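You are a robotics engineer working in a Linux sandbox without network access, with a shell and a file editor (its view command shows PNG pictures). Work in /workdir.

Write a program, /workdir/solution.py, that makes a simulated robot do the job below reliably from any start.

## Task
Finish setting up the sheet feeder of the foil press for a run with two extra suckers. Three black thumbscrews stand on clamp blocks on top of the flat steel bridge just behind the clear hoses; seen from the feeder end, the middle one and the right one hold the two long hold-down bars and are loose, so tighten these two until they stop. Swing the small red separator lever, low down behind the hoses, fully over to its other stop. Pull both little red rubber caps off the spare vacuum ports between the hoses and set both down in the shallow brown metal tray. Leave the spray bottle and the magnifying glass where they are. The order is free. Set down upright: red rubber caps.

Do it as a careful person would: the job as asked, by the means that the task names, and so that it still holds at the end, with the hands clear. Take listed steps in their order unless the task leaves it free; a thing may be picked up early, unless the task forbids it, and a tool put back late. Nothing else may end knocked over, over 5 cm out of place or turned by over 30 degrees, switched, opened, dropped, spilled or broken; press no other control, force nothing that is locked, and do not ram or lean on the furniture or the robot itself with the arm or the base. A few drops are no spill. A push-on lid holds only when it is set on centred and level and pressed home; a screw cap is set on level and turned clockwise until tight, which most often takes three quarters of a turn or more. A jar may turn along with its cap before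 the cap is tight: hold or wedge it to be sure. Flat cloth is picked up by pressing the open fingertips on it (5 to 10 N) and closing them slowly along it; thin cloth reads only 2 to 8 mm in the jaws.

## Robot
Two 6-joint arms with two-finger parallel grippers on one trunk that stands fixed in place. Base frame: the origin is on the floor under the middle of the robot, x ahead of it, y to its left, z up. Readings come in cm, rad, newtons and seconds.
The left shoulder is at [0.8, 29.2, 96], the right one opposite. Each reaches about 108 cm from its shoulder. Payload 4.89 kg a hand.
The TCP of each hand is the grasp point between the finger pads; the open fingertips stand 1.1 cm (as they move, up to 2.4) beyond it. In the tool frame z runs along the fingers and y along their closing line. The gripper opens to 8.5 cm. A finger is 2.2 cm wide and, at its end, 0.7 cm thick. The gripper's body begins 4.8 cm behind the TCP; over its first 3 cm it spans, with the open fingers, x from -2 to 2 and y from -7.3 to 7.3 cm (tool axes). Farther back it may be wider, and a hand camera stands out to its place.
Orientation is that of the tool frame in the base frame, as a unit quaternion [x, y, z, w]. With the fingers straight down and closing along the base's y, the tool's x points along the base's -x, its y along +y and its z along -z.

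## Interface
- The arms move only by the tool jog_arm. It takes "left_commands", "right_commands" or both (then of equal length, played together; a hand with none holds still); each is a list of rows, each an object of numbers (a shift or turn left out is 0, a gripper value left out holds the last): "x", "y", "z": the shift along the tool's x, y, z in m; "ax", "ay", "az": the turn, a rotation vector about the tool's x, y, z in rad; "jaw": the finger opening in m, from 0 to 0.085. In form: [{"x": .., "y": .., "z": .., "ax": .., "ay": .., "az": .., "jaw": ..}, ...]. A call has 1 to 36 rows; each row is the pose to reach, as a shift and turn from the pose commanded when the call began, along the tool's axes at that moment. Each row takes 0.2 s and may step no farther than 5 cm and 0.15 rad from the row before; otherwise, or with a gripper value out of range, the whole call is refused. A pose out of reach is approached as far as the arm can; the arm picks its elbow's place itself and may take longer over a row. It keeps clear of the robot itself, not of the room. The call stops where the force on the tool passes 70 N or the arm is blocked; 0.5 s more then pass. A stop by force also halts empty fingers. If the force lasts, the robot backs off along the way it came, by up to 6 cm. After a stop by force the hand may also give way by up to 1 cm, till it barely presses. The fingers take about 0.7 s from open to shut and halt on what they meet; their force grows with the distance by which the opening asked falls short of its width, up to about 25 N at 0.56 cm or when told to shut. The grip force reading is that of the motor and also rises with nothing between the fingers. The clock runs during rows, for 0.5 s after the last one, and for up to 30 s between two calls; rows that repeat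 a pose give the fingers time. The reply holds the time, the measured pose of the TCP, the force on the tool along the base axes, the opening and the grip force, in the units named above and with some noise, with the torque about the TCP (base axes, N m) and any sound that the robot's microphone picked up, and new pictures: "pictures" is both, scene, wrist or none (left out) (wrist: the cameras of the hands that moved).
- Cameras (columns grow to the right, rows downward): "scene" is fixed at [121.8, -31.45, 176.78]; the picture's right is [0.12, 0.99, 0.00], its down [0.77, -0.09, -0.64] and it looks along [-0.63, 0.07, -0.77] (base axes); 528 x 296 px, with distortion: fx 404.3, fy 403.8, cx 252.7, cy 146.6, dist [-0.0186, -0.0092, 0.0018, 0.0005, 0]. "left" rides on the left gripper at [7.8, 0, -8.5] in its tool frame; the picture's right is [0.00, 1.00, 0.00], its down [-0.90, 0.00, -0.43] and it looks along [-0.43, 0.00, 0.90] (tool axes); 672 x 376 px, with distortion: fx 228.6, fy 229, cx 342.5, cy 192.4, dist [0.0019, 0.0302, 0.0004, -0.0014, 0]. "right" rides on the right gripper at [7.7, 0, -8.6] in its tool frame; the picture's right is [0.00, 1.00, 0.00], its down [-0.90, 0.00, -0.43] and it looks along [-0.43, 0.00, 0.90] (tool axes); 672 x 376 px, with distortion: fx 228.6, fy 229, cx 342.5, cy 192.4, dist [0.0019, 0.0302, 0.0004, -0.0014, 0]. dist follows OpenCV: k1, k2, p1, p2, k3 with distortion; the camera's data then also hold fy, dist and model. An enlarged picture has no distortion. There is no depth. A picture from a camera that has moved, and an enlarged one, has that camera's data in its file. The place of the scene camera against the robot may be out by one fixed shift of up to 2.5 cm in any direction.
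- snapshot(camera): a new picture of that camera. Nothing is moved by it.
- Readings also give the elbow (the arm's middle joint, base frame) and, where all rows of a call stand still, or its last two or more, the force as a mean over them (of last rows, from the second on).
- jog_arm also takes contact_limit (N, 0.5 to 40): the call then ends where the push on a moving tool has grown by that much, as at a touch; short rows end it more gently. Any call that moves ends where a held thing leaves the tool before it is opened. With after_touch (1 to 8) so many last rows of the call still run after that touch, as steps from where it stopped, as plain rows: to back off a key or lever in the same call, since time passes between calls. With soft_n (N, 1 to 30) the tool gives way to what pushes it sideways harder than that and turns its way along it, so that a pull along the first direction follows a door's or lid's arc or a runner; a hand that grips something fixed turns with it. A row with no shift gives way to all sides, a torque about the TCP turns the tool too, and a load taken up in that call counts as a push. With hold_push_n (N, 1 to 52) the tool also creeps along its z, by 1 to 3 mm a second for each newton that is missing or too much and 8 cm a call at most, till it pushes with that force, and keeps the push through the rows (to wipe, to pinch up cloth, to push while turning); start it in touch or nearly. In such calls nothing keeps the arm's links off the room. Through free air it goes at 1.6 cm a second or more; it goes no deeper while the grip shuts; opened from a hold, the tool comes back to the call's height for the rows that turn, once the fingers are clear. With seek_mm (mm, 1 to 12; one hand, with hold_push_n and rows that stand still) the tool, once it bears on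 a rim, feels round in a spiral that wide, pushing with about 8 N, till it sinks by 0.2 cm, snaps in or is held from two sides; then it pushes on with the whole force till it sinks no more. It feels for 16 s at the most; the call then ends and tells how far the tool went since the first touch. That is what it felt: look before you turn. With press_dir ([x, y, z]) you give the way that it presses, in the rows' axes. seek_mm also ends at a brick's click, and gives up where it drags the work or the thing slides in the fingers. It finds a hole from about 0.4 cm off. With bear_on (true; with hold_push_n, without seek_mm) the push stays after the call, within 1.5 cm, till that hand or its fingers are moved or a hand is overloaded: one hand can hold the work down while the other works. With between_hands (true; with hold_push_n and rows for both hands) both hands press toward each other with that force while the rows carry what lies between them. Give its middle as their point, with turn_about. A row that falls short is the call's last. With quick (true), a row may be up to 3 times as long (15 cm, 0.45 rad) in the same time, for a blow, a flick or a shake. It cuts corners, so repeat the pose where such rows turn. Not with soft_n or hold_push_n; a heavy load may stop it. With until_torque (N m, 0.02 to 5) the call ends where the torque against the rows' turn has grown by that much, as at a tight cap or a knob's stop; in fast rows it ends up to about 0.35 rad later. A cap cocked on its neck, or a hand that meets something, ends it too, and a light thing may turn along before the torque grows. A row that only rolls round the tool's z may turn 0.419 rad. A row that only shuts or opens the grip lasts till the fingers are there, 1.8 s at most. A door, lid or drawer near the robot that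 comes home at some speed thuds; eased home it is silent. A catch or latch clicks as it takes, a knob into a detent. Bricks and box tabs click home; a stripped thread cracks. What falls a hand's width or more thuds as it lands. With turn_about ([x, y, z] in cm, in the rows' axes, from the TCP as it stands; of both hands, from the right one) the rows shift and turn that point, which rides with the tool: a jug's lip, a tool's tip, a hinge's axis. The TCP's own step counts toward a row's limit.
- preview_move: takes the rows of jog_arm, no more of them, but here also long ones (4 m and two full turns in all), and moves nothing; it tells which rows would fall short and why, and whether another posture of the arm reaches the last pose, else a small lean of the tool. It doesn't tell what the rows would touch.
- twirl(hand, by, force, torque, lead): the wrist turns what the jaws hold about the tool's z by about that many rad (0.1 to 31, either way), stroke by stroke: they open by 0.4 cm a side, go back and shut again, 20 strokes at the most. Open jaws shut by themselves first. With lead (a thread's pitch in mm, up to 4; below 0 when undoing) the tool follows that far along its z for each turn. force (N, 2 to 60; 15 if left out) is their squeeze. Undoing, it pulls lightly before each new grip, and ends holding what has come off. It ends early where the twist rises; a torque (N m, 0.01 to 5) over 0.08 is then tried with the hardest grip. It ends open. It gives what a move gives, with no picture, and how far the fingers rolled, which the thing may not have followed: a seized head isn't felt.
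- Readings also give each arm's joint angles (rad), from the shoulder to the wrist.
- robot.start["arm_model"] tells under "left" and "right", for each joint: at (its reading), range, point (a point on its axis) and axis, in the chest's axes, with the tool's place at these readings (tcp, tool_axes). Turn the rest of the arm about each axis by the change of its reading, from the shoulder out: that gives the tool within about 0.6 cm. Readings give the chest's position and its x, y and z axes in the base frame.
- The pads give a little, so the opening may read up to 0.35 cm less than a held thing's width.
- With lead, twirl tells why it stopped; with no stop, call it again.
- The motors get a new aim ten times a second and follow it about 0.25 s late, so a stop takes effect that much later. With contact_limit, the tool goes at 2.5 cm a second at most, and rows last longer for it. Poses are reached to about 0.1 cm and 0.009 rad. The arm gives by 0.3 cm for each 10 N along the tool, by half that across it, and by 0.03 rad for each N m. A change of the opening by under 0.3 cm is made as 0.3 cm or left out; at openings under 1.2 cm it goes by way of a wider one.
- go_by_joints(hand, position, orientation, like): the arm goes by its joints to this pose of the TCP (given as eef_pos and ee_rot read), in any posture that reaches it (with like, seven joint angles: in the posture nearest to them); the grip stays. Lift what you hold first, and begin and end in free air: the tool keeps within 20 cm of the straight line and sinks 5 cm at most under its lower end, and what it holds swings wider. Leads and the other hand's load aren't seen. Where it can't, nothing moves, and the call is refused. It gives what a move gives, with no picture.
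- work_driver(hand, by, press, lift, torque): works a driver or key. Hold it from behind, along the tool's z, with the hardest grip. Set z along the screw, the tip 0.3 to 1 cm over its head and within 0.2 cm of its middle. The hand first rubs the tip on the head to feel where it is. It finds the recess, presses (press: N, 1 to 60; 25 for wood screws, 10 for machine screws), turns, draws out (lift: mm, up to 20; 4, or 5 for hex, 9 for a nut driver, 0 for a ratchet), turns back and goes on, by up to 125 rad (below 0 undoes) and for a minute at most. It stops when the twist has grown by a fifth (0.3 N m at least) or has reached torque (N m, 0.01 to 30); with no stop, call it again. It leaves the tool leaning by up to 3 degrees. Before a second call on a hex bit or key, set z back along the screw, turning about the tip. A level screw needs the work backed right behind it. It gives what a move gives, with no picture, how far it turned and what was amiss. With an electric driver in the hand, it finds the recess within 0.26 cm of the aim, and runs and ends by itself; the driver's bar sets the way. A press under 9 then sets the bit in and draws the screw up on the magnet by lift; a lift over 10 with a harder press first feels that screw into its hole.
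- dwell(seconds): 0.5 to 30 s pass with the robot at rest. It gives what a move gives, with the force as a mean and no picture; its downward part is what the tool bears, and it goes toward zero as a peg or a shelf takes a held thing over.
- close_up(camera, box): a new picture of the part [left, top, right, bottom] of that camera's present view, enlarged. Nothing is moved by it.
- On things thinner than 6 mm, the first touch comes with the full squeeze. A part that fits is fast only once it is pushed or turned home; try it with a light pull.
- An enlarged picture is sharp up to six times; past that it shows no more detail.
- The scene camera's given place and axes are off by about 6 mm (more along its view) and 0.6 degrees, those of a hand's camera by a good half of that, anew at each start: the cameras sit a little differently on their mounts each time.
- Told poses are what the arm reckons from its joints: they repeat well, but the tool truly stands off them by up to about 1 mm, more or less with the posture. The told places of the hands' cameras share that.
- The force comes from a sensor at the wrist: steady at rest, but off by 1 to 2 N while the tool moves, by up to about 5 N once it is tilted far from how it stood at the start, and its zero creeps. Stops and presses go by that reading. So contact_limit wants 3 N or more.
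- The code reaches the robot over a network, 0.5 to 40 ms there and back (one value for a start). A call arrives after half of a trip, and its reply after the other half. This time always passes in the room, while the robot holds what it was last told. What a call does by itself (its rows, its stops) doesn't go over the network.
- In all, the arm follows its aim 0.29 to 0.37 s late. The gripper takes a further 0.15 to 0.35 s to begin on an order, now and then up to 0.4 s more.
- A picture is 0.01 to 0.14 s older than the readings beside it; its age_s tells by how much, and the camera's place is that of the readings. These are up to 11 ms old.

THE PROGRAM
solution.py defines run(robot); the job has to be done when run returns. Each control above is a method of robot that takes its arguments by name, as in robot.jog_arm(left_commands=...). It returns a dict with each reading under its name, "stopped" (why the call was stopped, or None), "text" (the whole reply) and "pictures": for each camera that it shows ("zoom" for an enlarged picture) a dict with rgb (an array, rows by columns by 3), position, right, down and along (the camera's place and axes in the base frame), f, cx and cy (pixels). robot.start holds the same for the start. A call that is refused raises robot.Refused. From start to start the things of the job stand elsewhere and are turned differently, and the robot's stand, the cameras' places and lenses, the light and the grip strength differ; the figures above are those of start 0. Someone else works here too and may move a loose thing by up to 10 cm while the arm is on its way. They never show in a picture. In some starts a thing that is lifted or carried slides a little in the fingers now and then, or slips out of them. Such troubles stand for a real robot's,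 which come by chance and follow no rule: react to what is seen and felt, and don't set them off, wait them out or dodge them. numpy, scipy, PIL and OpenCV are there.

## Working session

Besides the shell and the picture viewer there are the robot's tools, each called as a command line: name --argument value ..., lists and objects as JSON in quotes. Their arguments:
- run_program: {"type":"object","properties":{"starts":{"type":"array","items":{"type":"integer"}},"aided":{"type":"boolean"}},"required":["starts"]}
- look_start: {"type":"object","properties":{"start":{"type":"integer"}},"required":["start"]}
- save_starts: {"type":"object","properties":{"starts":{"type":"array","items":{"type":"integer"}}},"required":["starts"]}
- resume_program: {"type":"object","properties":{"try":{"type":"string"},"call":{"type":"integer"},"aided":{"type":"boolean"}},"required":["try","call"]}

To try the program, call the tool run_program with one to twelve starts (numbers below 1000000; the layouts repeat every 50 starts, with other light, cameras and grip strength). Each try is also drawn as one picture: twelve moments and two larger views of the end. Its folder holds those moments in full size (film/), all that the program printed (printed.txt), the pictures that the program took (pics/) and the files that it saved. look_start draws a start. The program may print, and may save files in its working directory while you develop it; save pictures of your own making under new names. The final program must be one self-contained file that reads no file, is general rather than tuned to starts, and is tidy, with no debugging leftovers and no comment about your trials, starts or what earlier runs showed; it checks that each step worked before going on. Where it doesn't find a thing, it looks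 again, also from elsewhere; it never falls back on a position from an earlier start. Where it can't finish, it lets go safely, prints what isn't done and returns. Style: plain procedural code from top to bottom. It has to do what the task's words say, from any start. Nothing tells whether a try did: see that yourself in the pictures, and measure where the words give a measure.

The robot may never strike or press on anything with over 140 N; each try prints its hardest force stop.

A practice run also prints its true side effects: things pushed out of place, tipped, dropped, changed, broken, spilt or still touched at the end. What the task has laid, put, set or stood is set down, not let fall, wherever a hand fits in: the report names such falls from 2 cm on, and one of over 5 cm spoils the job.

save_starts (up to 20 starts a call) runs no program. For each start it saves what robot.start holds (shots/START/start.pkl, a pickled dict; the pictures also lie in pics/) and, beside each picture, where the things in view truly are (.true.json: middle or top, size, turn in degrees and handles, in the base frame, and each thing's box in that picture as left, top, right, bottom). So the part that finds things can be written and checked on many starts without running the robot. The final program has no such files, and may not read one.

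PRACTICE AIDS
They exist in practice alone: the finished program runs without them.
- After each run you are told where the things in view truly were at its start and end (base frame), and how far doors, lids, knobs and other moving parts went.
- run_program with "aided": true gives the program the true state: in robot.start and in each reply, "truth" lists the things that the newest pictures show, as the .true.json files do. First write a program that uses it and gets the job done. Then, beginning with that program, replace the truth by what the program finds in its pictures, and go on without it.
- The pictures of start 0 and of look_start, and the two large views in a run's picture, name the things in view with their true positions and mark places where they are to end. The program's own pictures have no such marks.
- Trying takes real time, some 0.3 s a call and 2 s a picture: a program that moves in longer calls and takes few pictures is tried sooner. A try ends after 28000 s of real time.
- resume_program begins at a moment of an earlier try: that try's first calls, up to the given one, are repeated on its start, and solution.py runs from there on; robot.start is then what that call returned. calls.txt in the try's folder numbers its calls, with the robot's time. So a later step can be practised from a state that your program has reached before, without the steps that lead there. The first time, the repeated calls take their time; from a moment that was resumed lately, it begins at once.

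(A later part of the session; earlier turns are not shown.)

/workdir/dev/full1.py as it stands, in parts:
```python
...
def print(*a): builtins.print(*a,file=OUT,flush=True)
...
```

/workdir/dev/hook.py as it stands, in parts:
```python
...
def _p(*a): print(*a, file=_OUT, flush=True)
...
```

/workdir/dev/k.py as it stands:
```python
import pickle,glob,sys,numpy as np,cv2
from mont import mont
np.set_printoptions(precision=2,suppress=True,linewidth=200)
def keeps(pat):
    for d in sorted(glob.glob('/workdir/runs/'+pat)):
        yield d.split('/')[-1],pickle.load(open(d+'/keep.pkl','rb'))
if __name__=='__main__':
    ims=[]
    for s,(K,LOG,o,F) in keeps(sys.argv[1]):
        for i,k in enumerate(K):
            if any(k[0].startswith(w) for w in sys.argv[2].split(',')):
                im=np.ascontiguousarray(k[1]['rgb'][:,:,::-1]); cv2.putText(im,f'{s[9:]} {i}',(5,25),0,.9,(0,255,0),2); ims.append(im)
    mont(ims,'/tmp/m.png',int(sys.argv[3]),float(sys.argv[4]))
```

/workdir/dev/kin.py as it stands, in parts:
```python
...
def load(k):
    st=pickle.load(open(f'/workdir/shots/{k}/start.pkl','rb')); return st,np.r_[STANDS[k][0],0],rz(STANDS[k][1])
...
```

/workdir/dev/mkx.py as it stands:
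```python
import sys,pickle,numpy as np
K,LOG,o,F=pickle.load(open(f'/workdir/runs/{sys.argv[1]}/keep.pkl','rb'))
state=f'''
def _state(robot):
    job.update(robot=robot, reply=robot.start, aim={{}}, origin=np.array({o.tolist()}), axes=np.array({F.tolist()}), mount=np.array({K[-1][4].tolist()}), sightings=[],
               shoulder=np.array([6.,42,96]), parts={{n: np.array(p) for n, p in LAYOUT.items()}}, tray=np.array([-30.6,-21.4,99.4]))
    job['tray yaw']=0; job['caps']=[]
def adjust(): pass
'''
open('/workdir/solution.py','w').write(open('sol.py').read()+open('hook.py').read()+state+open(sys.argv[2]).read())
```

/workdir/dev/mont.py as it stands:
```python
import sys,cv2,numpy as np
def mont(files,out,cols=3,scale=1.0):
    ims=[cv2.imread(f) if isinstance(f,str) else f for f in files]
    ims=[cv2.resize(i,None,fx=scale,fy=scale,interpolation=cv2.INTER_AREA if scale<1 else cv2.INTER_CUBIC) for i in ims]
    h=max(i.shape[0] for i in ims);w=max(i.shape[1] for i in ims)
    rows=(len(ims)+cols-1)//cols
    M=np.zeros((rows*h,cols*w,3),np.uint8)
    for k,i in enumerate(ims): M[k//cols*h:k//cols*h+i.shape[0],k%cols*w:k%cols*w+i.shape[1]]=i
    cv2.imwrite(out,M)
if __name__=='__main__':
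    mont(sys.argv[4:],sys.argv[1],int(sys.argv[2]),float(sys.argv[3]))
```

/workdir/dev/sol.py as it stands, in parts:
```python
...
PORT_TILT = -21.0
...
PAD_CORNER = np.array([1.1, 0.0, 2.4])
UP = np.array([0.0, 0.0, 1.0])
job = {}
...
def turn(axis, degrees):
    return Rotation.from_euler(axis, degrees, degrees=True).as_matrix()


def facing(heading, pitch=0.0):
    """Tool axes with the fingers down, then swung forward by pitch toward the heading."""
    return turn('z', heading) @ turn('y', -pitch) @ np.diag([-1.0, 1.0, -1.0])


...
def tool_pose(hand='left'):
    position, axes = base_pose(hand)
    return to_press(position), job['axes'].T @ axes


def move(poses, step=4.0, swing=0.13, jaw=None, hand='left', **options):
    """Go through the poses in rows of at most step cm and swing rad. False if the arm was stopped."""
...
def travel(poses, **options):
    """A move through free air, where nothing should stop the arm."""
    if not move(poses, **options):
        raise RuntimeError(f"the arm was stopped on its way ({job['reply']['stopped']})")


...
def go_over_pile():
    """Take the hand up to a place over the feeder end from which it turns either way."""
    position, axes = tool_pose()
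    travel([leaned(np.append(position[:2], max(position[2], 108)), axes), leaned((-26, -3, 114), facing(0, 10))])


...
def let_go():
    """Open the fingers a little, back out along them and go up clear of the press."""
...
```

run_program --starts '[3050,3109,3155,3219,3271,3334]'

```text
start 3050: the program ran to its end; ended at 221 s after 131 calls; force stops 0; side effects: none; picture: runs/028_start3050/film.png
truly, at the start (base frame, cm): near left bar thumbscrew middle [89.6, 1.0, 96.8], turned to 60.0 degrees (shut 0.0, open 120.0); red separator lever middle [81.0, -10.5, 92.6], turned to 0.0 degrees (shut 0.0, open 40.0); near right bar thumbscrew middle [89.6, -9.5, 96.9], turned to 60.0 degrees (shut 0.0, open 120.0); right red port cap middle [74.0, -4.8, 98.2], turned -91.0 degrees; shallow parts tray top [59.0, -31.0, 99.4], turned -90.0 degrees; spray bottle middle [43.6, -45.5, 101.5], turned 5.0 degrees; magnifying glass middle [44.0, -62.0, 88.9], turned -85.0 degrees; spray bottle trigger middle [40.0, -45.8, 110.5], turned to -0.0 degrees (shut 0.0, open 20.0); shallow parts tray middle [59.0, -31.0, 99.7], turned -90.0 degrees; left sucker hose middle [75.7, 7.6, 101.2]; middle sucker hose middle [75.7, -2.3, 102.2]; grey sensor cable middle [81.5, 14.8, 99.1]; right sucker hose middle [75.6, -12.9, 101.6]; blank cream card middle [69.4, -4.0, 87.0], its own corners [[58.9, 10.9, 87.0], [58.9, -18.8, 87.0], [79.9, -18.8, 87.0], [79.9, 10.9, 87.0]], 100% lying open; blank cream card middle [69.4, -4.0, 87.0], its own corners [[58.9, 10.9, 87.0], [58.9, -18.8, 87.0], [79.9, -18.8, 87.0], [79.9, 10.9, 87.0]], 100% lying open; blank cream card middle [69.5, -3.9, 86.9], its own corners [[59.0, 10.9, 86.9], [59.0, -18.8, 86.9],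 [80.0, -18.8, 86.9], [80.0, 10.9, 86.9]], 100% lying open
truly, at the end (base frame, cm): near left bar thumbscrew middle [89.6, 1.0, 96.8], turned to -0.0 degrees (shut 0.0, open 120.0); red separator lever middle [81.9, -10.5, 92.2], turned to 40.0 degrees (shut 0.0, open 40.0); near right bar thumbscrew middle [89.6, -9.5, 96.9], turned to -0.0 degrees (shut 0.0, open 120.0); right red port cap middle [60.8, -32.6, 100.2], turned -176.0 degrees; shallow parts tray top [59.0, -31.0, 99.4], turned -90.0 degrees; left red port cap middle [58.3, -29.4, 100.2], turned 162.0 degrees; spray bottle middle [43.6, -45.5, 101.5], turned 5.0 degrees; magnifying glass middle [44.0, -62.0, 88.9], turned -85.0 degrees; shallow parts tray middle [59.0, -31.0, 99.7], turned -90.0 degrees; spray bottle trigger middle [40.0, -45.8, 110.5], turned to -0.0 degrees (shut 0.0, open 20.0); main vacuum hose middle [78.9, -24.5, 101.3]; right sucker hose middle [75.6, -12.9, 101.6]; middle sucker hose middle [75.7, -2.3, 102.2]; air blast knob middle [80.0, -37.9, 94.2], turned to 0.0 degrees (shut -120.0, open 120.0); sheet gap knob middle [89.0, -26.2, 97.3], turned to 0.0 degrees (shut 0.0, open 180.0); ruler middle [68.0, -45.0, 88.1], turned -1.0 degrees
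truly, parts that move: near left bar thumbscrew turns from 0 (shut) to 120 (open) degrees: 60 at the start, -0 to 60 on the way, -0 at the end; red separator lever turns from 0 (shut) to 40 (open) degrees: 0 at the start, 0 to 40 on the way, 40 at the end; near right bar thumbscrew turns from 0 (shut) to 120 (open) degrees: 60 at the start, -0 to 60.2 on the way, -0 at the end; spray bottle trigger turns from 0 (shut) to 20 (open) degrees: -0 at the start, -0 to -0 on the way, -0 at the end; pile table slides from 0 (shut) to -100 (open) mm: -0 at the start, -0 to -0 on the way, -0 at the end; sucker carriage slides from 0 (shut) to 50 (open) mm: -0 at the start, -0 to -0 on the way, -0 at the end; sucker bar slides from 0 (shut) to 8 (open) mm: -0.2 at the start, -0.2 to -0.2 on the way, -0.2 at the end; middle strap thumbscrew turns from 0 (shut) to 120 (open) degrees: 0 at the start, 0 to 0 on the way, 0 at the end
All done.

start 3109: the program ran to its end; ended at 225 s after 131 calls; force stops 0; side effects: none; picture: runs/028_start3109/film.png
truly, at the start (base frame, cm): near left bar thumbscrew middle [89.6, 6.0, 96.8], turned to 60.0 degrees (shut 0.0, open 120.0); red separator lever middle [81.0, -5.5, 92.6], turned to 0.0 degrees (shut 0.0, open 40.0); near right bar thumbscrew middle [89.6, -4.5, 96.9], turned to 60.0 degrees (shut 0.0, open 120.0); right red port cap middle [74.0, 0.2, 98.2], turned -91.0 degrees; shallow parts tray top [59.0, -26.0, 99.4], turned -90.0 degrees; left red port cap middle [74.0, 7.4, 98.2], turned -91.0 degrees; spray bottle middle [42.3, -49.3, 101.5], turned 168.0 degrees; magnifying glass middle [43.9, -64.2, 88.9], turned -87.0 degrees; shallow parts tray middle [59.0, -26.0, 99.7], turned -90.0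 degrees; spray bottle trigger middle [45.9, -50.0, 110.5], turned to -0.0 degrees (shut 0.0, open 20.0); main vacuum hose middle [78.9, -19.5, 101.3]; right sucker hose middle [75.6, -7.9, 101.6]; ruler middle [68.0, -40.0, 88.1], turned -1.0 degrees; air blast knob middle [80.0, -32.9, 94.2], turned to 0.0 degrees (shut -120.0, open 120.0); middle sucker hose middle [75.7, 2.7, 102.2]
truly, at the end (base frame, cm): near left bar thumbscrew middle [89.6, 6.0, 96.8], turned to 0.0 degrees (shut 0.0, open 120.0); red separator lever middle [81.9, -5.5, 92.2], turned to 40.0 degrees (shut 0.0, open 40.0); near right bar thumbscrew middle [89.6, -4.5, 96.9], turned to 0.0 degrees (shut 0.0, open 120.0); right red port cap middle [60.6, -27.6, 100.2], turned 179.0 degrees; shallow parts tray top [59.0, -26.0, 99.4], turned -90.0 degrees; left red port cap middle [58.1, -24.5, 100.2], turned 160.0 degrees; spray bottle middle [42.3, -49.3, 101.5], turned 168.0 degrees; magnifying glass middle [43.9, -64.2, 88.9], turned -87.0 degrees; shallow parts tray middle [59.0, -26.0, 99.7], turned -90.0 degrees; main vacuum hose middle [78.9, -19.5, 101.3]; right sucker hose middle [75.6, -7.9, 101.6]; spray bottle trigger middle [45.9, -50.0, 110.5], turned to -0.0 degrees (shut 0.0, open 20.0); middle sucker hose middle [75.7, 2.7, 102.2]; air blast knob middle [80.0, -32.9, 94.2], turned to 0.0 degrees (shut -120.0, open 120.0); sheet gap knob middle [89.0, -21.2, 97.3], turned to 0.0 degrees (shut 0.0, open 180.0); left sucker hose middle [75.7, 12.6, 101.2]
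truly, parts that move: near left bar thumbscrew turns from 0 (shut) to 120 (open) degrees: 60 at the start, -0 to 60 on the way, 0 at the end; red separator lever turns from 0 (shut) to 40 (open) degrees: 0 at the start, 0 to 40 on the way, 40 at the end; near right bar thumbscrew turns from 0 (shut) to 120 (open) degrees: 60 at the start, -0 to 60.2 on the way, 0 at the end; spray bottle trigger turns from 0 (shut) to 20 (open) degrees: -0 at the start, -0 to -0 on the way, -0 at the end; air blast knob turns from -120 (shut) to 120 (open) degrees: 0 at the start, 0 to 0 on the way, 0 at the end; sucker carriage slides from 0 (shut) to 50 (open) mm: -0 at the start, -0 to -0 on the way, -0 at the end; sucker bar slides from 0 (shut) to 8 (open) mm: -0.2 at the start, -0.2 to -0.2 on the way, -0.2 at the end; pile table slides from 0 (shut) to -100 (open) mm: -0 at the start, -0 to -0 on the way, -0 at the end
All done.

start 3155: the program ran to its end; ended at 217 s after 131 calls; force stops 0; side effects: none; picture: runs/028_start3155/film.png
truly, at the start (base frame, cm): near left bar thumbscrew middle [59.1, 74.7, 96.8], turned to 60.0 degrees (shut 0.0, open 120.0); red separator lever middle [61.2, 60.5, 92.6], turned to 0.0 degrees (shut 0.0, open 40.0); near right bar thumbscrew middle [66.6, 67.2, 96.9], turned to 60.0 degrees (shut 0.0, open 120.0); right red port cap middle [52.2, 59.6, 98.2], turned -46.0 degrees; shallow parts tray top [60.1, 30.4, 99.4], turned -45.0 degrees; left red port cap middle [47.1, 64.6, 98.2], turned -46.0 degrees; spray bottle middle [51.4, 13.9, 101.5], turned -56.0 degrees; magnifying glass middle [71.4, -2.1, 88.9], turned -40.0 degrees; middle sucker hose middle [51.6, 62.5, 102.2]; spray bottle trigger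 middle [49.4, 16.9, 110.5], turned to -0.0 degrees (shut 0.0, open 20.0); right sucker hose middle [59.0, 54.9, 101.6]; left sucker hose middle [44.6, 69.5, 101.2]; sucker carriage middle [52.1, 61.4, 90.2], slid to -0.0 (shut 0.0, open 5.0); sucker bar middle [52.7, 60.2, 89.8], slid to -0.02 (shut 0.0, open 0.8); main vacuum hose middle [69.6, 49.1, 101.3]; blank cream card middle [48.4, 56.9, 87.0], its own corners [[30.4, 59.9, 87.0], [51.4, 38.9, 87.0], [66.3, 53.8, 87.0], [45.3, 74.8, 87.0]], 100% lying open
truly, at the end (base frame, cm): near left bar thumbscrew middle [59.1, 74.6, 96.8], turned to -0.0 degrees (shut 0.0, open 120.0); red separator lever middle [61.8, 61.1, 92.2], turned to 40.0 degrees (shut 0.0, open 40.0); near right bar thumbscrew middle [66.6, 67.2, 96.9], turned to -0.0 degrees (shut 0.0, open 120.0); right red port cap middle [62.0, 30.2, 100.2], turned -135.0 degrees; shallow parts tray top [60.1, 30.4, 99.4], turned -45.0 degrees; left red port cap middle [58.1, 30.6, 100.2], turned -152.0 degrees; spray bottle middle [51.4, 13.9, 101.5], turned -56.0 degrees; magnifying glass middle [71.4, -2.1, 88.9], turned -40.0 degrees; spray bottle trigger middle [49.4, 16.9, 110.5], turned to -0.0 degrees (shut 0.0, open 20.0); shallow parts tray middle [60.1, 30.4, 99.7], turned -45.0 degrees; main vacuum hose middle [69.6, 49.1, 101.3]; right sucker hose middle [59.0, 54.9, 101.6]; middle sucker hose middle [51.6, 62.5, 102.2]; air blast knob middle [79.8, 40.4, 94.2], turned to 0.0 degrees (shut -120.0, open 120.0); sheet gap knob middle [77.9, 55.0, 97.3], turned to 0.0 degrees (shut 0.0, open 180.0); left sucker hose middle [44.6, 69.5, 101.2]
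truly, parts that move: near left bar thumbscrew turns from 0 (shut) to 120 (open) degrees: 60 at the start, -0 to 60 on the way, -0 at the end; red separator lever turns from 0 (shut) to 40 (open) degrees: 0 at the start, 0 to 40 on the way, 40 at the end; near right bar thumbscrew turns from 0 (shut) to 120 (open) degrees: 60 at the start, -0 to 60 on the way, -0 at the end; spray bottle trigger turns from 0 (shut) to 20 (open) degrees: -0 at the start, -0 to -0 on the way, -0 at the end; sucker carriage slides from 0 (shut) to 50 (open) mm: -0 at the start, -0 to -0 on the way, -0 at the end; sucker bar slides from 0 (shut) to 8 (open) mm: -0.2 at the start, -0.2 to -0.2 on the way, -0.2 at the end; pile table slides from 0 (shut) to -100 (open) mm: -0 at the start, -0 to -0 on the way, -0 at the end; middle strap thumbscrew turns from 0 (shut) to 120 (open) degrees: 0 at the start, 0 to 0 on the way, 0 at the end
All done.

start 3219: the program ran to its end; ended at 221 s after 135 calls; force stops 0; side effects: none; picture: runs/028_start3219/film.png
truly, at the start (base frame, cm): near left bar thumbscrew middle [89.6, 6.0, 96.8], turned to 60.0 degrees (shut 0.0, open 120.0); red separator lever middle [81.0, -5.5, 92.6], turned to 0.0 degrees (shut 0.0, open 40.0); near right bar thumbscrew middle [89.6, -4.5, 96.9], turned to 60.0 degrees (shut 0.0, open 120.0); right red port cap middle [74.0, 0.2, 98.2], turned -91.0 degrees; shallow parts tray top [59.0, -26.0, 99.4], turned -90.0 degrees; left red port cap middle [74.0, 7.4, 98.2], turned -91.0 degrees; spray bottle middle [44.3, -33.3, 101.5], turned -171.0 degrees; magnifying glass middle [41.9, -57.6, 88.9], turned 91.0 degrees; spray bottle trigger middle [48.0, -32.7, 110.5], turned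 to -0.0 degrees (shut 0.0, open 20.0); shallow parts tray middle [59.0, -26.0, 99.7], turned -90.0 degrees; right sucker hose middle [75.6, -7.9, 101.6]; left sucker hose middle [75.7, 12.6, 101.2]; main vacuum hose middle [78.9, -19.5, 101.3]; grey sensor cable middle [81.5, 19.8, 99.1]; middle sucker hose middle [75.7, 2.7, 102.2]; blue suction knob middle [87.3, 32.0, 107.2], turned to 0.0 degrees (shut -120.0, open 120.0)
truly, at the end (base frame, cm): near left bar thumbscrew middle [89.6, 6.0, 96.8], turned to 0.0 degrees (shut 0.0, open 120.0); red separator lever middle [81.9, -5.5, 92.2], turned to 40.0 degrees (shut 0.0, open 40.0); near right bar thumbscrew middle [89.6, -4.5, 96.9], turned to -0.0 degrees (shut 0.0, open 120.0); right red port cap middle [60.8, -27.3, 100.2], turned -180.0 degrees; shallow parts tray top [59.0, -26.0, 99.4], turned -90.0 degrees; left red port cap middle [74.0, 7.4, 98.2], turned -91.0 degrees; spray bottle middle [44.3, -33.3, 101.5], turned -171.0 degrees; magnifying glass middle [41.9, -57.6, 88.9], turned 91.0 degrees; middle sucker hose middle [75.7, 2.7, 102.2]; left sucker hose middle [75.7, 12.6, 101.2]; right sucker hose middle [75.6, -7.9, 101.6]; spray bottle trigger middle [48.0, -32.7, 110.5], turned to -0.0 degrees (shut 0.0, open 20.0); grey sensor cable middle [81.5, 19.8, 99.1]; main vacuum hose middle [78.9, -19.5, 101.3]; sucker carriage middle [75.3, 1.6, 90.2], slid to -0.0 (shut 0.0, open 5.0); sucker bar middle [74.8, 0.2, 89.8], slid to -0.02 (shut 0.0, open 0.8)
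truly, parts that move: near left bar thumbscrew turns from 0 (shut) to 120 (open) degrees: 60 at the start, -0 to 60 on the way, 0 at the end; red separator lever turns from 0 (shut) to 40 (open) degrees: 0 at the start, 0 to 40 on the way, 40 at the end; near right bar thumbscrew turns from 0 (shut) to 120 (open) degrees: 60 at the start, -0 to 60.2 on the way, -0 at the end; spray bottle trigger turns from 0 (shut) to 20 (open) degrees: -0 at the start, -0 to -0 on the way, -0 at the end; blue suction knob turns from -120 (shut) to 120 (open) degrees: 0 at the start, 0 to 0 on the way, 0 at the end; spare clamp thumbscrew turns from 0 (shut) to 120 (open) degrees: 0 at the start, 0 to 0 on the way, 0 at the end; sucker carriage slides from 0 (shut) to 50 (open) mm: -0 at the start, -0 to -0 on the way, -0 at the end; sucker bar slides from 0 (shut) to 8 (open) mm: -0.2 at the start, -0.2 to -0.2 on the way, -0.2 at the end
Not done: pull off the left cap; stand both caps in the tray

start 3271: the program ran to its end; ended at 230 s after 131 calls; force stops 0; side effects: none; picture: runs/028_start3271/film.png
truly, at the start (base frame, cm): near left bar thumbscrew middle [59.1, 74.7, 96.8], turned to 60.0 degrees (shut 0.0, open 120.0); red separator lever middle [61.1, 60.5, 92.6], turned to 0.0 degrees (shut 0.0, open 40.0); near right bar thumbscrew middle [66.5, 67.3, 96.9], turned to 60.0 degrees (shut 0.0, open 120.0); right red port cap middle [52.2, 59.6, 98.2], turned -46.0 degrees; shallow parts tray top [60.1, 30.4, 99.4], turned -45.0 degrees; left red port cap middle [47.1, 64.7, 98.2], turned -46.0 degrees; spray bottle middle [56.3, 13.0, 101.5], turned 76.0 degrees; magnifying glass middle [88.8, -17.4, 88.9], turned 15.0 degrees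; spray bottle trigger middle [55.4, 9.4, 110.5], turned to -0.0 degrees (shut 0.0, open 20.0); blue suction knob middle [39.0, 91.5, 107.2], turned to 0.0 degrees (shut -120.0, open 120.0); shallow parts tray middle [60.1, 30.4, 99.7], turned -45.0 degrees; left sucker hose middle [44.6, 69.5, 101.2]; grey sensor cable middle [43.6, 78.7, 99.1]
truly, at the end (base frame, cm): red separator lever middle [61.8, 61.2, 92.2], turned to 40.0 degrees (shut 0.0, open 40.0); near right bar thumbscrew middle [66.5, 67.3, 96.9], turned to -0.0 degrees (shut 0.0, open 120.0); right red port cap middle [61.9, 30.4, 100.2], turned -135.0 degrees; shallow parts tray top [60.1, 30.4, 99.4], turned -45.0 degrees; left red port cap middle [58.1, 30.7, 100.2], turned -156.0 degrees; spray bottle middle [56.3, 13.0, 101.5], turned 76.0 degrees; magnifying glass middle [88.8, -17.4, 88.9], turned 15.0 degrees; shallow parts tray middle [60.1, 30.4, 99.7], turned -45.0 degrees; main vacuum hose middle [69.6, 49.2, 101.3]; right sucker hose middle [59.0, 55.0, 101.6]; spray bottle trigger middle [55.4, 9.4, 110.5], turned to -0.0 degrees (shut 0.0, open 20.0); middle sucker hose middle [51.6, 62.5, 102.2]; air blast knob middle [79.8, 40.4, 94.2], turned to 0.0 degrees (shut -120.0, open 120.0); left sucker hose middle [44.6, 69.5, 101.2]; sucker bar middle [52.7, 60.2, 89.8], slid to -0.02 (shut 0.0, open 0.8); ruler middle [76.4, 26.9, 88.1], turned 44.0 degrees
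truly, parts that move: near left bar thumbscrew turns from 0 (shut) to 120 (open) degrees: 60 at the start, -0 to 60 on the way, 0 at the end; red separator lever turns from 0 (shut) to 40 (open) degrees: 0 at the start, 0 to 40 on the way, 40 at the end; near right bar thumbscrew turns from 0 (shut) to 120 (open) degrees: 60 at the start, -0 to 60 on the way, -0 at the end; spray bottle trigger turns from 0 (shut) to 20 (open) degrees: -0 at the start, -0 to -0 on the way, -0 at the end; blue suction knob turns from -120 (shut) to 120 (open) degrees: 0 at the start, 0 to 0 on the way, 0 at the end; sucker carriage slides from 0 (shut) to 50 (open) mm: -0 at the start, -0 to -0 on the way, -0 at the end; sucker bar slides from 0 (shut) to 8 (open) mm: -0.2 at the start, -0.2 to -0.2 on the way, -0.2 at the end; pile table slides from 0 (shut) to -100 (open) mm: -0 at the start, -0 to -0 on the way, -0 at the end
All done.

start 3334: the program ran to its end; ended at 230 s after 131 calls; force stops 0; side effects: none; picture: runs/028_start3334/film.png
truly, at the start (base frame, cm): near left bar thumbscrew middle [55.6, 71.1, 96.8], turned to 60.0 degrees (shut 0.0, open 120.0); red separator lever middle [57.6, 56.9, 92.6], turned to 0.0 degrees (shut 0.0, open 40.0); near right bar thumbscrew middle [63.0, 63.7, 96.9], turned to 60.0 degrees (shut 0.0, open 120.0); right red port cap middle [48.6, 56.1, 98.2], turned -46.0 degrees; shallow parts tray top [56.6, 26.9, 99.4], turned -45.0 degrees; left red port cap middle [43.6, 61.1, 98.2], turned -46.0 degrees; spray bottle middle [54.3, 5.2, 101.5], turned 103.0 degrees; magnifying glass middle [67.9, -5.6, 88.9], turned -40.0 degrees; spray bottle trigger middle [55.1, 1.6, 110.5], turned to -0.0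 degrees (shut 0.0, open 20.0); middle sucker hose middle [48.0, 59.0, 102.2]; left sucker hose middle [41.1, 66.0, 101.2]; right sucker hose middle [55.4, 51.4, 101.6]; grey sensor cable middle [40.0, 75.2, 99.1]; sucker carriage middle [48.5, 57.9, 90.2], slid to -0.0 (shut 0.0, open 5.0); shallow parts tray middle [56.6, 26.9, 99.7], turned -45.0 degrees; sucker bar middle [49.2, 56.6, 89.8], slid to -0.02 (shut 0.0, open 0.8)
truly, at the end (base frame, cm): red separator lever middle [58.3, 57.6, 92.2], turned to 40.0 degrees (shut 0.0, open 40.0); near right bar thumbscrew middle [63.0, 63.7, 96.9], turned to -0.0 degrees (shut 0.0, open 120.0); right red port cap middle [58.5, 27.1, 100.2], turned -135.0 degrees; shallow parts tray top [56.6, 26.9, 99.4], turned -45.0 degrees; left red port cap middle [54.5, 27.5, 100.3], turned -145.0 degrees; spray bottle middle [54.3, 5.2, 101.5], turned 103.0 degrees; magnifying glass middle [67.9, -5.6, 88.9], turned -40.0 degrees; shallow parts tray middle [56.6, 26.9, 99.7], turned -45.0 degrees; main vacuum hose middle [66.0, 45.6, 101.3]; right sucker hose middle [55.4, 51.4, 101.6]; spray bottle trigger middle [55.1, 1.6, 110.5], turned to -0.0 degrees (shut 0.0, open 20.0); middle sucker hose middle [48.0, 59.0, 102.2]; air blast knob middle [76.2, 36.9, 94.2], turned to 0.0 degrees (shut -120.0, open 120.0); sheet gap knob middle [74.4, 51.5, 97.3], turned to 0.0 degrees (shut 0.0, open 180.0); left sucker hose middle [41.1, 66.0, 101.2]; sucker bar middle [49.2, 56.6, 89.8], slid to -0.02 (shut 0.0, open 0.8)
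truly, parts that move: near left bar thumbscrew turns from 0 (shut) to 120 (open) degrees: 60 at the start, -0 to 60 on the way, -0 at the end; red separator lever turns from 0 (shut) to 40 (open) degrees: 0 at the start, 0 to 40 on the way, 40 at the end; near right bar thumbscrew turns from 0 (shut) to 120 (open) degrees: 60 at the start, -0 to 60.1 on the way, -0 at the end; spray bottle trigger turns from 0 (shut) to 20 (open) degrees: -0 at the start, -0 to -0 on the way, -0 at the end; sucker carriage slides from 0 (shut) to 50 (open) mm: -0 at the start, -0 to -0 on the way, -0 at the end; sucker bar slides from 0 (shut) to 8 (open) mm: -0.2 at the start, -0.2 to -0.2 on the way, -0.2 at the end; pile table slides from 0 (shut) to -100 (open) mm: -0 at the start, -0 to -0 on the way, -0 at the end; middle strap thumbscrew turns from 0 (shut) to 120 (open) degrees: 0 at the start, 0 to 0 on the way, 0 at the end
All done.
```

```bash
cd /workdir/runs/028_start3219; tail -32 calls.txt | tr '\n' ';'; ls pics | grep png | tail -12; cd ../../dev; python mont.py /tmp/m.png 4 0.5 $(ls ../runs/028_start3219/pics/*.png | tail -8)
```

```text
104 171.8 s jog_arm;105 175.3 s jog_arm;106 176.7 s jog_arm;107 178.1 s jog_arm;108 181.6 s jog_arm;109 184.5 s jog_arm;110 185.3 s jog_arm;111 187.2 s close_up;112 191.1 s jog_arm;113 192.8 s jog_arm;114 194.0 s jog_arm;115 194.8 s jog_arm;116 194.8 s close_up;117 196.3 s jog_arm;118 198.8 s jog_arm;119 199.8 s jog_arm;120 200.9 s jog_arm;121 201.7 s jog_arm;122 201.7 s close_up;123 203.1 s jog_arm;124 205.6 s jog_arm;125 206.6 s jog_arm;126 207.7 s jog_arm;127 208.5 s jog_arm;128 208.5 s close_up;129 210.0 s jog_arm;130 212.6 s jog_arm;131 213.6 s jog_arm;132 216.0 s jog_arm;133 217.4 s jog_arm;134 219.2 s jog_arm;135 221.4 s jog_arm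;111_left.png
116_left.png
117_zoom.png
127_left.png
136_left.png
137_zoom.png
142_left.png
143_zoom.png
148_left.png
150_zoom.png
155_left.png
156_zoom.png
```

View /tmp/m.png

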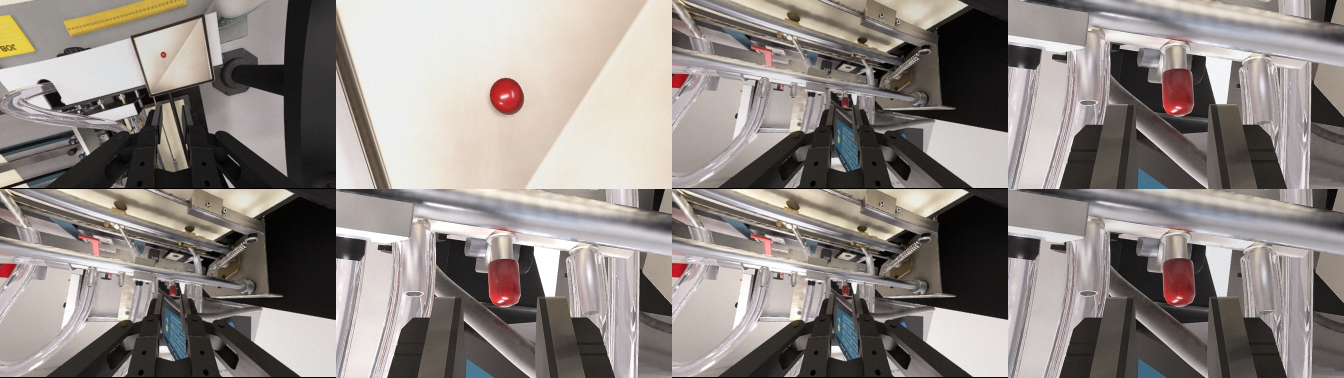

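```bash
cd /workdir/dev; cat sol.py hook.py > ../solution.py
```

```text
(no output)
```

run_program --starts '[3219]' --aided true

```text
start 3219: the program ran to its end; ended at 230 s after 135 calls; force stops 0; side effects: none; picture: runs/029_start3219/film.png
truly, at the start (base frame, cm): near left bar thumbscrew middle [89.6, 6.0, 96.8], turned to 60.0 degrees (shut 0.0, open 120.0); red separator lever middle [81.0, -5.5, 92.6], turned to 0.0 degrees (shut 0.0, open 40.0); near right bar thumbscrew middle [89.6, -4.5, 96.9], turned to 60.0 degrees (shut 0.0, open 120.0); right red port cap middle [74.0, 0.2, 98.2], turned -91.0 degrees; shallow parts tray top [59.0, -26.0, 99.4], turned -90.0 degrees; left red port cap middle [74.0, 7.4, 98.2], turned -91.0 degrees; spray bottle middle [44.3, -33.3, 101.5], turned -171.0 degrees; magnifying glass middle [41.9, -57.6, 88.9], turned 91.0 degrees; spray bottle trigger middle [48.0, -32.7, 110.5], turned to -0.0 degrees (shut 0.0, open 20.0); shallow parts tray middle [59.0, -26.0, 99.7], turned -90.0 degrees; right sucker hose middle [75.6, -7.9, 101.6]; left sucker hose middle [75.7, 12.6, 101.2]; main vacuum hose middle [78.9, -19.5, 101.3]; grey sensor cable middle [81.5, 19.8, 99.1]; middle sucker hose middle [75.7, 2.7, 102.2]; blue suction knob middle [87.3, 32.0, 107.2], turned to 0.0 degrees (shut -120.0, open 120.0)
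truly, at the end (base frame, cm): near left bar thumbscrew middle [89.6, 6.0, 96.8], turned to 0.0 degrees (shut 0.0, open 120.0); red separator lever middle [81.9, -5.5, 92.2], turned to 40.0 degrees (shut 0.0, open 40.0); near right bar thumbscrew middle [89.6, -4.5, 96.9], turned to -0.0 degrees (shut 0.0, open 120.0); right red port cap middle [60.7, -27.3, 100.2], turned 179.0 degrees; shallow parts tray top [59.0, -26.0, 99.4], turned -90.0 degrees; left red port cap middle [58.2, -24.5, 100.2], turned 163.0 degrees; spray bottle middle [44.3, -33.3, 101.5], turned -171.0 degrees; magnifying glass middle [41.9, -57.6, 88.9], turned 91.0 degrees; spray bottle trigger middle [48.0, -32.7, 110.5], turned to -0.0 degrees (shut 0.0, open 20.0); shallow parts tray middle [59.0, -26.0, 99.7], turned -90.0 degrees; main vacuum hose middle [78.9, -19.5, 101.3]; right sucker hose middle [75.6, -7.9, 101.6]; middle sucker hose middle [75.7, 2.7, 102.2]; air blast knob middle [80.0, -32.9, 94.2], turned to 0.0 degrees (shut -120.0, open 120.0); sheet gap knob middle [89.0, -21.2, 97.3], turned to 0.0 degrees (shut 0.0, open 180.0); left sucker hose middle [75.7, 12.6, 101.2]
truly, parts that move: near left bar thumbscrew turns from 0 (shut) to 120 (open) degrees: 60 at the start, -0 to 60 on the way, 0 at the end; red separator lever turns from 0 (shut) to 40 (open) degrees: 0 at the start, 0 to 40 on the way, 40 at the end; near right bar thumbscrew turns from 0 (shut) to 120 (open) degrees: 60 at the start, -0 to 60.1 on the way, -0 at the end; spray bottle trigger turns from 0 (shut) to 20 (open) degrees: -0 at the start, -0 to -0 on the way, -0 at the end; blue suction knob turns from -120 (shut) to 120 (open) degrees: 0 at the start, 0 to 0 on the way, 0 at the end; spare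 clamp thumbscrew turns from 0 (shut) to 120 (open) degrees: 0 at the start, 0 to 0 on the way, 0 at the end; sucker carriage slides from 0 (shut) to 50 (open) mm: -0 at the start, -0 to -0 on the way, -0 at the end; sucker bar slides from 0 (shut) to 8 (open) mm: -0.2 at the start, -0.2 to -0.2 on the way, -0.2 at the end
All done.
```

```bash
cd /workdir/dev; d=$(ls -d ../runs/* | tail -1); grep -A45 -m1 "go_over_pile/pull_cap" $d/log.txt | grep -v "^      \*" | cut -c1-200 | head -14; echo ...; tail -32 $d/log.txt | cut -c1-220
```

```text
go_over_pile/pull_cap t148.3 [-25.99  -2.96 113.94] F [ 0.2 -0.5 -0.4] T [0.05 0.01 0.03] w 2.03 0.0
pull_cap             t149.9 [-23.01   4.8  104.24] F [ 0.2 -0.5 -0.6] T [ 0.05 -0.04  0.09] w 1.72 0.1
sight_from/pull_cap  t151.2 [-20.97   4.8  100.3 ] F [1.  1.  0.1] T [-0.06  0.03 -0.05] w 1.72 0.0
  > match_outline sight/sight_from/pull_cap at [-15.59   4.78  98.21] #0 0.72 off [ 0.   -0.06] 0.0s
  > adjust (array([89.57, -4.7 , -0.  ]), 0.04, array([-0.16,  0.27, -0.13]), array([-0.29,  0.06,  0.08])) 0.5s
pull_cap             t153.4 [-20.51   4.72 100.29] F [ 1.2  0.8 -0.1] T [-0.06  0.03 -0.04] w 1.72 0.0
pull_cap             t155.8 [-17.01   4.78  99.76] F [ 0.9  1.  -0.5] T [-0.06 -0.04 -0.05] w 1.72 0.1
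grip/pull_cap        t157.4 [-17.01   4.79  99.76] F [ 1.2  1.5 -0.4] T [-0.05 -0.02 -0.04] w 1.04 23.8 heard: pop
pull_cap             t159.9 [-17.58   4.75 101.25] F [ 1.8  0.9 -0.6] T [-0.05  0.   -0.03] w 1.04 23.9
pull_cap             t161.3 [-21.57   4.73 101.26] F [ 1.7  1.1 -0.1] T [-0.05  0.06 -0.06] w 1.04 23.9
clear_of_hoses/pull_cap t162.9 [-25.08   3.74 103.6 ] F [ 1.   0.4 -0.3] T [-0.05  0.09  0.  ] w 1.04 23.7
clear_of_hoses/pull_cap t164.9 [-24.85  -8.98 104.48] F [-0.4  0.3 -0.3] T [-0.08 -0.06  0.01] w 1.04 23.7
put_in_tray          t167.1 [-28.9  -23.11 105.  ] F [-0.1  0.1 -0.2] T [-0.05  0.01 -0.01] w 1.04 23.6
  > match_tray (1.0, 0.66, 0, array([-30.4, -21.2,  99.4])) 0.0s
...
pull_cap             t190.7 [-22.77   9.86 104.46] F [ 0.7  0.1 -0.9] T [ 0.01 -0.03  0.07] w 1.85 0.1
sight_from/pull_cap  t191.9 [-20.74  10.42 100.54] F [ 1.3  0.6 -0.1] T [-0.02  0.03  0.05] w 1.85 0.0
      * right red port cap [-28.9 -22.6 100.2] {'tilt': 1, 'yaw': 179.0}
      * left red port cap [-15.6  12.1  98.2] {'tilt': 21, 'yaw': -91.0}
  > match_outline sight/sight_from/pull_cap at [-15.6   11.89  98.2 ] #0 0.73 off [-0.02 -0.06] 0.1s
  > adjust (array([89.57, -4.7 , -0.03]), -0.0, array([-0.17,  0.27, -0.11]), array([-0.27,  0.06,  0.07])) 0.5s
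pull_cap             t194.1 [-20.24  10.55 100.31] F [1.5 1.  0.3] T [-0.06  0.09  0.01] w 1.85 0.0
pull_cap             t196.6 [-17.16  11.69  99.76] F [-3.6  3.6  1.3] T [-0.04  0.03 -0.02] w 1.77 0.1
grip/pull_cap        t198.2 [-17.02  11.57  99.77] F [0.9 1.1 0.2] T [-0.01  0.08  0.09] w 1.09 21.9 heard: pop
pull_cap             t200.6 [-17.5   11.61 101.19] F [ 2.9  0.3 -2.1] T [-0.05  0.07 -0.01] w 1.09 22.2
pull_cap             t202.0 [-21.31  10.43 101.18] F [2.3 0.6 0.1] T [-0.03  0.14  0.09] w 1.09 22.1
clear_of_hoses/pull_cap t203.9 [-25.12   9.33 103.63] F [ 0.9  0.  -0.7] T [0.02 0.04 0.03] w 1.09 21.7
clear_of_hoses/pull_cap t206.1 [-24.81  -9.02 104.31] F [-0.2  0.6 -0.9] T [-0.12 -0.05  0.01] w 1.09 21.9
put_in_tray          t208.1 [-31.33 -20.07 104.84] F [-0.2  0.5 -0.2] T [-0.09 -0.03  0.01] w 1.09 21.8
      * right red port cap [-28.9 -22.6 100.2] {'tilt': 1, 'yaw': 179.0}
      * left red port cap [-31.3 -20.  102.7] {'tilt': 28, 'yaw': 165.0}
      * shallow parts tray [-30.6 -21.3  99.7] {'tilt': 1, 'yaw': -90.0}
  > match_tray (1.0, 0.46, 0, array([-30.4, -21.2,  99.4])) 0.0s
put_in_tray          t210.8 [-31.39 -18.92 103.33] F [0.1 0.6 0.1] T [-0.06  0.01 -0.03] w 1.09 21.4
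put_in_tray          t214.3 [-31.4  -18.9  102.21] F [-0.   0.7  1.5] T [-0.05 -0.03  0.02] w 1.09 21.9 stopped in row 15 (left hand): the force on the tool changed by as much as was asked; the 
grip/put_in_tray     t215.9 [-31.4  -18.91 102.21] F [-0.   0.4  0.3] T [-0.04 -0.01  0.01] w 2.24 0.1
put_in_tray          t217.4 [-31.41 -18.91 105.24] F [-0.3  0.1 -0.9] T [-0.11 -0.04  0.  ] w 2.24 0.1
go_over_pile/survey_tray t220.8 [-26.01  -3.   114.06] F [-0.5 -0.1 -0.7] T [ 0.01 -0.09  0.01] w 2.24 0.1
look_down/survey_tray t223.6 [-28.43 -14.97 112.32] F [-0.3  0.2 -0.1] T [-0.03 -0.03  0.  ] w 2.24 0.1
      * right red port cap [-28.9 -22.6 100.2] {'tilt': 1, 'yaw': 179.0}
      * left red port cap [-31.4 -19.8 100.2] {'tilt': 1, 'yaw': 163.0}
      * shallow parts tray [-30.6 -21.3  99.7] {'tilt': 1, 'yaw': -90.0}
  > match_tray (15.0, 0.66, 0, array([-30.4, -21.6,  99.4])) 1.3s
  > match_outline loose_caps/survey_tray up 0.77 lie 0.41 flip 0.39 at [-28.81 -22.82  99.9 ] #0 0.77 off [0.03 0.03] 1.2s
  > match_outline loose_caps/survey_tray up 0.77 lie 0.40 flip 0.39 at [-31.42 -20.06  99.9 ] #0 0.77 off [0.03 0.06] 1.1s
  > loose_caps [(array([-28.84, -22.77, 100.12]), None), (array([-31.42, -20.  , 100.12]), None)] 2.5s
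let_go               t230.1 [-28.48 -14.96 126.04] F [-0.2 -0.4 -0.8] T [ 0.   -0.05  0.02] w 2.24 0.0
```

```bash
cd /workdir/dev; cat st.py | head -30; cat > q.py <<'E'
import glob,re,sys,numpy as np,pickle
from scipy.spatial.transform import Rotation as R
from st import *
np.set_printoptions(precision=2,suppress=True,linewidth=200,sign=' ')
num=lambda s:np.array([float(x) for x in s.split()])
for d in sorted(sum([glob.glob('/workdir/runs/'+p) for p in sys.argv[1:]],[])):
    L=open(d+'/log.txt').read().split('\n'); K,LOG,o,F=pickle.load(open(d+'/keep.pkl','rb'))
    out=[]
    for i,l in enumerate(L):
        if l.startswith('grip/pull_cap') and L[i-1].startswith('pull_cap') and L[i-2].startswith('pull_cap'):
            g=lambda l:[num(x) for x in re.findall(r'\[(.*?)\]',l)[:2]]
            (p0,f0),(p1,f1),(p2,f2)=g(L[i-2]),g(L[i-1]),g(l)
            w=lambda l:re.search(r' w (\S+)',l).group(1)
            out.append(f"dF{np.round(f1-f0,1)} w{w(L[i-2])}>{w(L[i-1])} gF{np.round(f2-f0,1)}")
    print(d[-13:],o[:2].round(2),' | '.join(out))
E
python q.py '017*' '026*' '029*'
```

```text
import sol,numpy as np
from sol import *
np.set_printoptions(precision=1,suppress=True,linewidth=200)
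STANDS=[(89.6,-9.5,0),(89.6,-4.5,0),(63.03,63.69,45),(66.57,67.23,45),(70.1,63.69,45)]
def stand(s): job.update(origin=np.array([s[0],s[1],0.]),axes=turn('z',s[2]),shoulder=np.array([6.,42,96]),parts={n:np.array(p) for n,p in LAYOUT.items()})
017_start1100 [89.5  -9.53] dF[-0.2 -0.6  1.1] w1.72>1.72 gF[-0.8 -3.1  0.9] | dF[-2.1 -0.2 -0.1] w1.85>1.85 gF[-0.1 -1.  -0.5]
017_start1206 [ 70.18  63.59] dF[-0.1  0.1  0.3] w1.7>1.7 gF[-0.5  1.5  0.7] | dF[-3.9  2.9 -0.1] w1.85>1.78 gF[-0.8 -0.5 -0.3]
017_start1259 [89.46 -4.41] dF[-0.2 -0.3  0.5] w1.71>1.71 gF[ 0.5 -0.1  0.3] | dF[-2.2  0.5  0.3] w1.83>1.8 gF[ 0.5 -2.4 -0.1]
017_start1422 [ 62.86  63.69] dF[ 0.   0.9 -0.1] w1.72>1.72 gF[-0.5  0.   0.4] | dF[-1.7 -0.5 -0.4] w1.83>1.83 gF[-0.3 -1.8 -0.3]
026_start2000 [89.59 -9.45] dF[ 0.  -0.3 -0.5] w1.72>1.72 gF[ 0.1 -3.4  0. ] | dF[-1.1 -0.3 -0.1] w1.84>1.84 gF[-0.3 -1.2 -0.3]
026_start2058 [89.7  -4.47] dF[-0.1 -0.2  0.3] w1.73>1.73 gF[-0.4 -2.7  0.6] | dF[-2.  -0.2  0.4] w1.84>1.84 gF[ 0.9 -0.5  2.7]
026_start2113 [89.63 -4.37] dF[-1.8 -2.   0.2] w1.68>1.68 gF[-0.6 -3.5  1. ] | dF[-2.  -0.8  0.5] w1.79>1.79 gF[ 0.6 -0.6  0.4]
026_start2154 [ 66.52  67.36] dF[ 0.2  0.2  0.7] w1.72>1.72 gF[ 0.4 -0.9  0.7] | dF[-2.4 -0.1  0. ] w1.81>1.81 gF[-2.9 -3.   1.1]
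026_start2206 [ 70.02  63.75] dF[-0.1  0.  -0.3] w1.73>1.73 gF[-0.3 -1.7 -0.1] | dF[-1.4 -1.1  0. ] w1.84>1.8 gF[ 1.4 -1.7 -0.6]
026_start2251 [ 62.89  63.67] dF[ 0.3 -0.4  0.1] w1.71>1.71 gF[ 1.5 -2.6  0. ] | dF[-2.2 -0.3  1.2] w1.82>1.82 gF[-0.2 -0.7  1. ]
026_start2302 [ 63.09  63.55] dF[ 0.8 -0.3  0.4] w1.72>1.72 gF[ 0.3  3.2  0.8] | dF[-3.9  2.2  1.1] w1.84>1.8 gF[-0.9 -0.3 -0.2]
026_start2353 [ 63.19  63.58] dF[-0.5  0.7 -0.5] w1.71>1.71 gF[ 0.2  3.8 -0.7] | dF[-5.9  2.6  0.9] w1.83>1.77 gF[-4.3  3.   1. ]
026_start2418 [ 66.51  67.18] dF[ 0.5 -0.1 -1.1] w1.71>1.71 gF[ 0.4 -0.5 -0.9] | dF[-2.  -0.2  1.1] w1.79>1.79 gF[-0.2 -2.   1.1]
026_start2488 [ 70.15  63.8 ] dF[-0.6  0.2  0.8] w1.72>1.72 gF[-0.5 -2.4  2. ] | dF[-2.8 -0.1  0.3] w1.79>1.79 gF[ 1.  -2.8  0.9]
026_start2527 [ 62.9   63.59] dF[-0.3  0.2 -0.4] w1.73>1.73 gF[-0.5  0.1 -0.4] | dF[-1.4  0.1 -0.2] w1.82>1.79 gF[ 1.4 -3.1 -0.4]
026_start2583 [ 63.02  63.47] dF[-0.3 -0.1  0.2] w1.71>1.71 gF[ 0.  -0.1  0.3] | dF[-3.3  1.9  1. ] w1.8>1.8 gF[-0.1 -0.1  0.4]
029_start3219 [89.57 -4.7 ] dF[-0.3  0.2 -0.4] w1.72>1.72 gF[ 0.   0.7 -0.3] | dF[-5.1  2.6  1. ] w1.85>1.77 gF[-0.6  0.1 -0.1]
```

```bash
cd /workdir/dev; python - <<'E'
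from k import *
for s,(K,LOG,o,F) in keeps('029*'):
    ks=[k for k in K if 'pull' in k[0]]
    ms=[k for k in K if 'measure' in k[0]][:3]
    print([k[0] for k in ks],[k[1]['rgb'].shape for k in ks])
    mont([np.ascontiguousarray(k[1]['rgb'][:,:,::-1]) for k in [ms[0],ms[2]]+ks[2:]],'/tmp/m.png',2,1)
E
```

```text
['look/sight_from/pull_cap', 'zoom enlarge/sight/sight_from/pull_cap', 'look/sight_from/pull_cap', 'zoom enlarge/sight/sight_from/pull_cap'] [(376, 672, 3), (378, 672, 3), (376, 672, 3), (378, 672, 3)]
```

View /tmp/m.png

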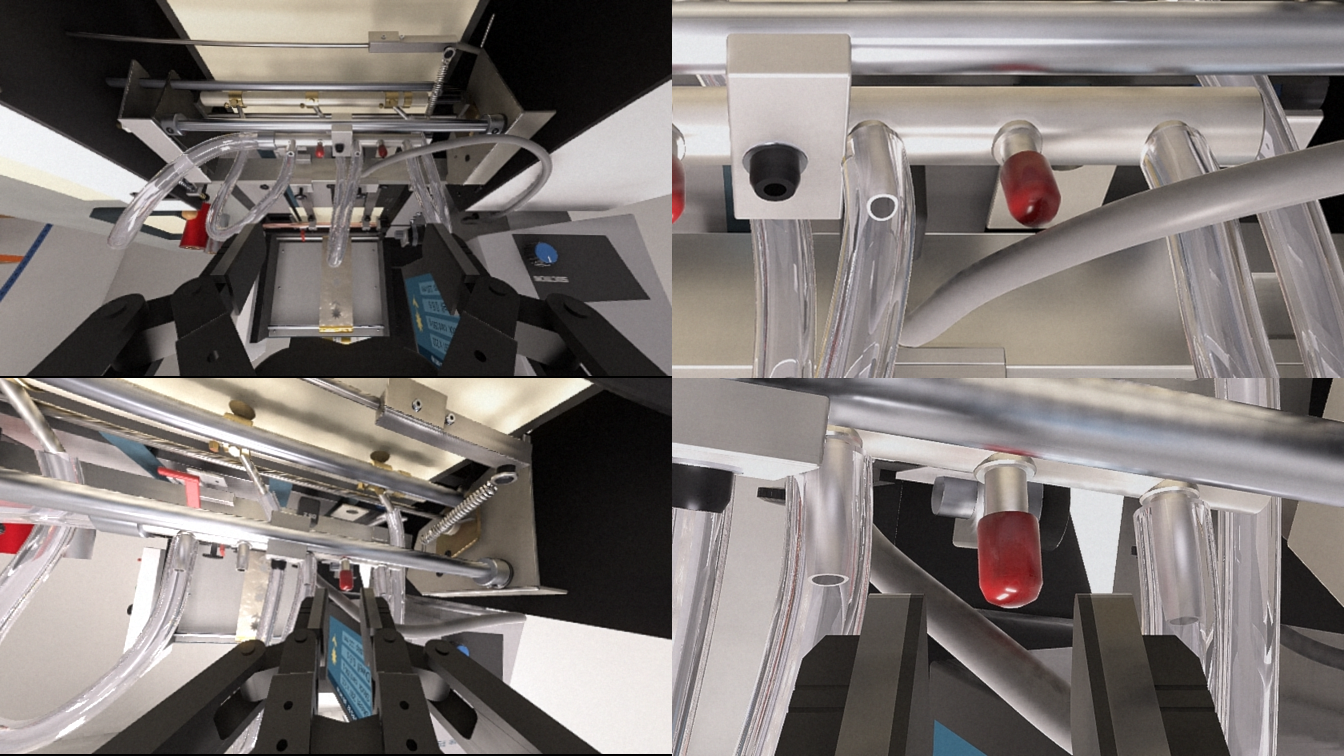

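```bash
cd /workdir/dev; grep -n " 18[0-9]\.[0-9] s" ../runs/029_start3219/calls.txt | head; cat > x6.py <<'E'
def _run(robot):
    _state(robot); job['parts']['left cap']=np.array([-15.6,11.89,98.2])
    go_over_pile()
    for yaw in (20,14,8):
        port = turn('y', PORT_TILT) @ turn('z', yaw); back = -(port @ facing(0, 60))[:, 2]
        def hold(pitch, away=0.0, lift=0.0, side=0.0):
            tool = port @ facing(0, pitch)
            return job['parts']['left cap'] - 0.57 * port[:, 2] - tool @ PAD_CORNER + away * back + lift * UP+side*port[:,1], tool
        travel([hold(20, 7.0, 3.0)], jaw=1.8)
        for side in (-0.15,0,0.15,0.3,0.45,0.6):
            travel([hold(42,3.5,0,side)],step=2.5); f0=np.array(job['reply']['left_force'])
            ok=move([hold(42,0,0,side)],step=0.4,contact_limit=12)
            _p('####',yaw,side,ok,np.round(job['axes'].T@(job['reply']['left_force']-f0),1),job['reply']['left_grip_width'],np.round(tool_pose()[0]-hold(42,0,0,side)[0],2))
            travel([hold(42,3.5,0,side)],step=1.0)
    travel([hold(20, 7.0, 3.0)]); let_go()
E
python mkx.py 029_start3219 x6.py
```

```text
109:109 182.4 s jog_arm
110:110 183.3 s jog_arm
111:111 184.7 s close_up
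112:112 189.0 s jog_arm
```

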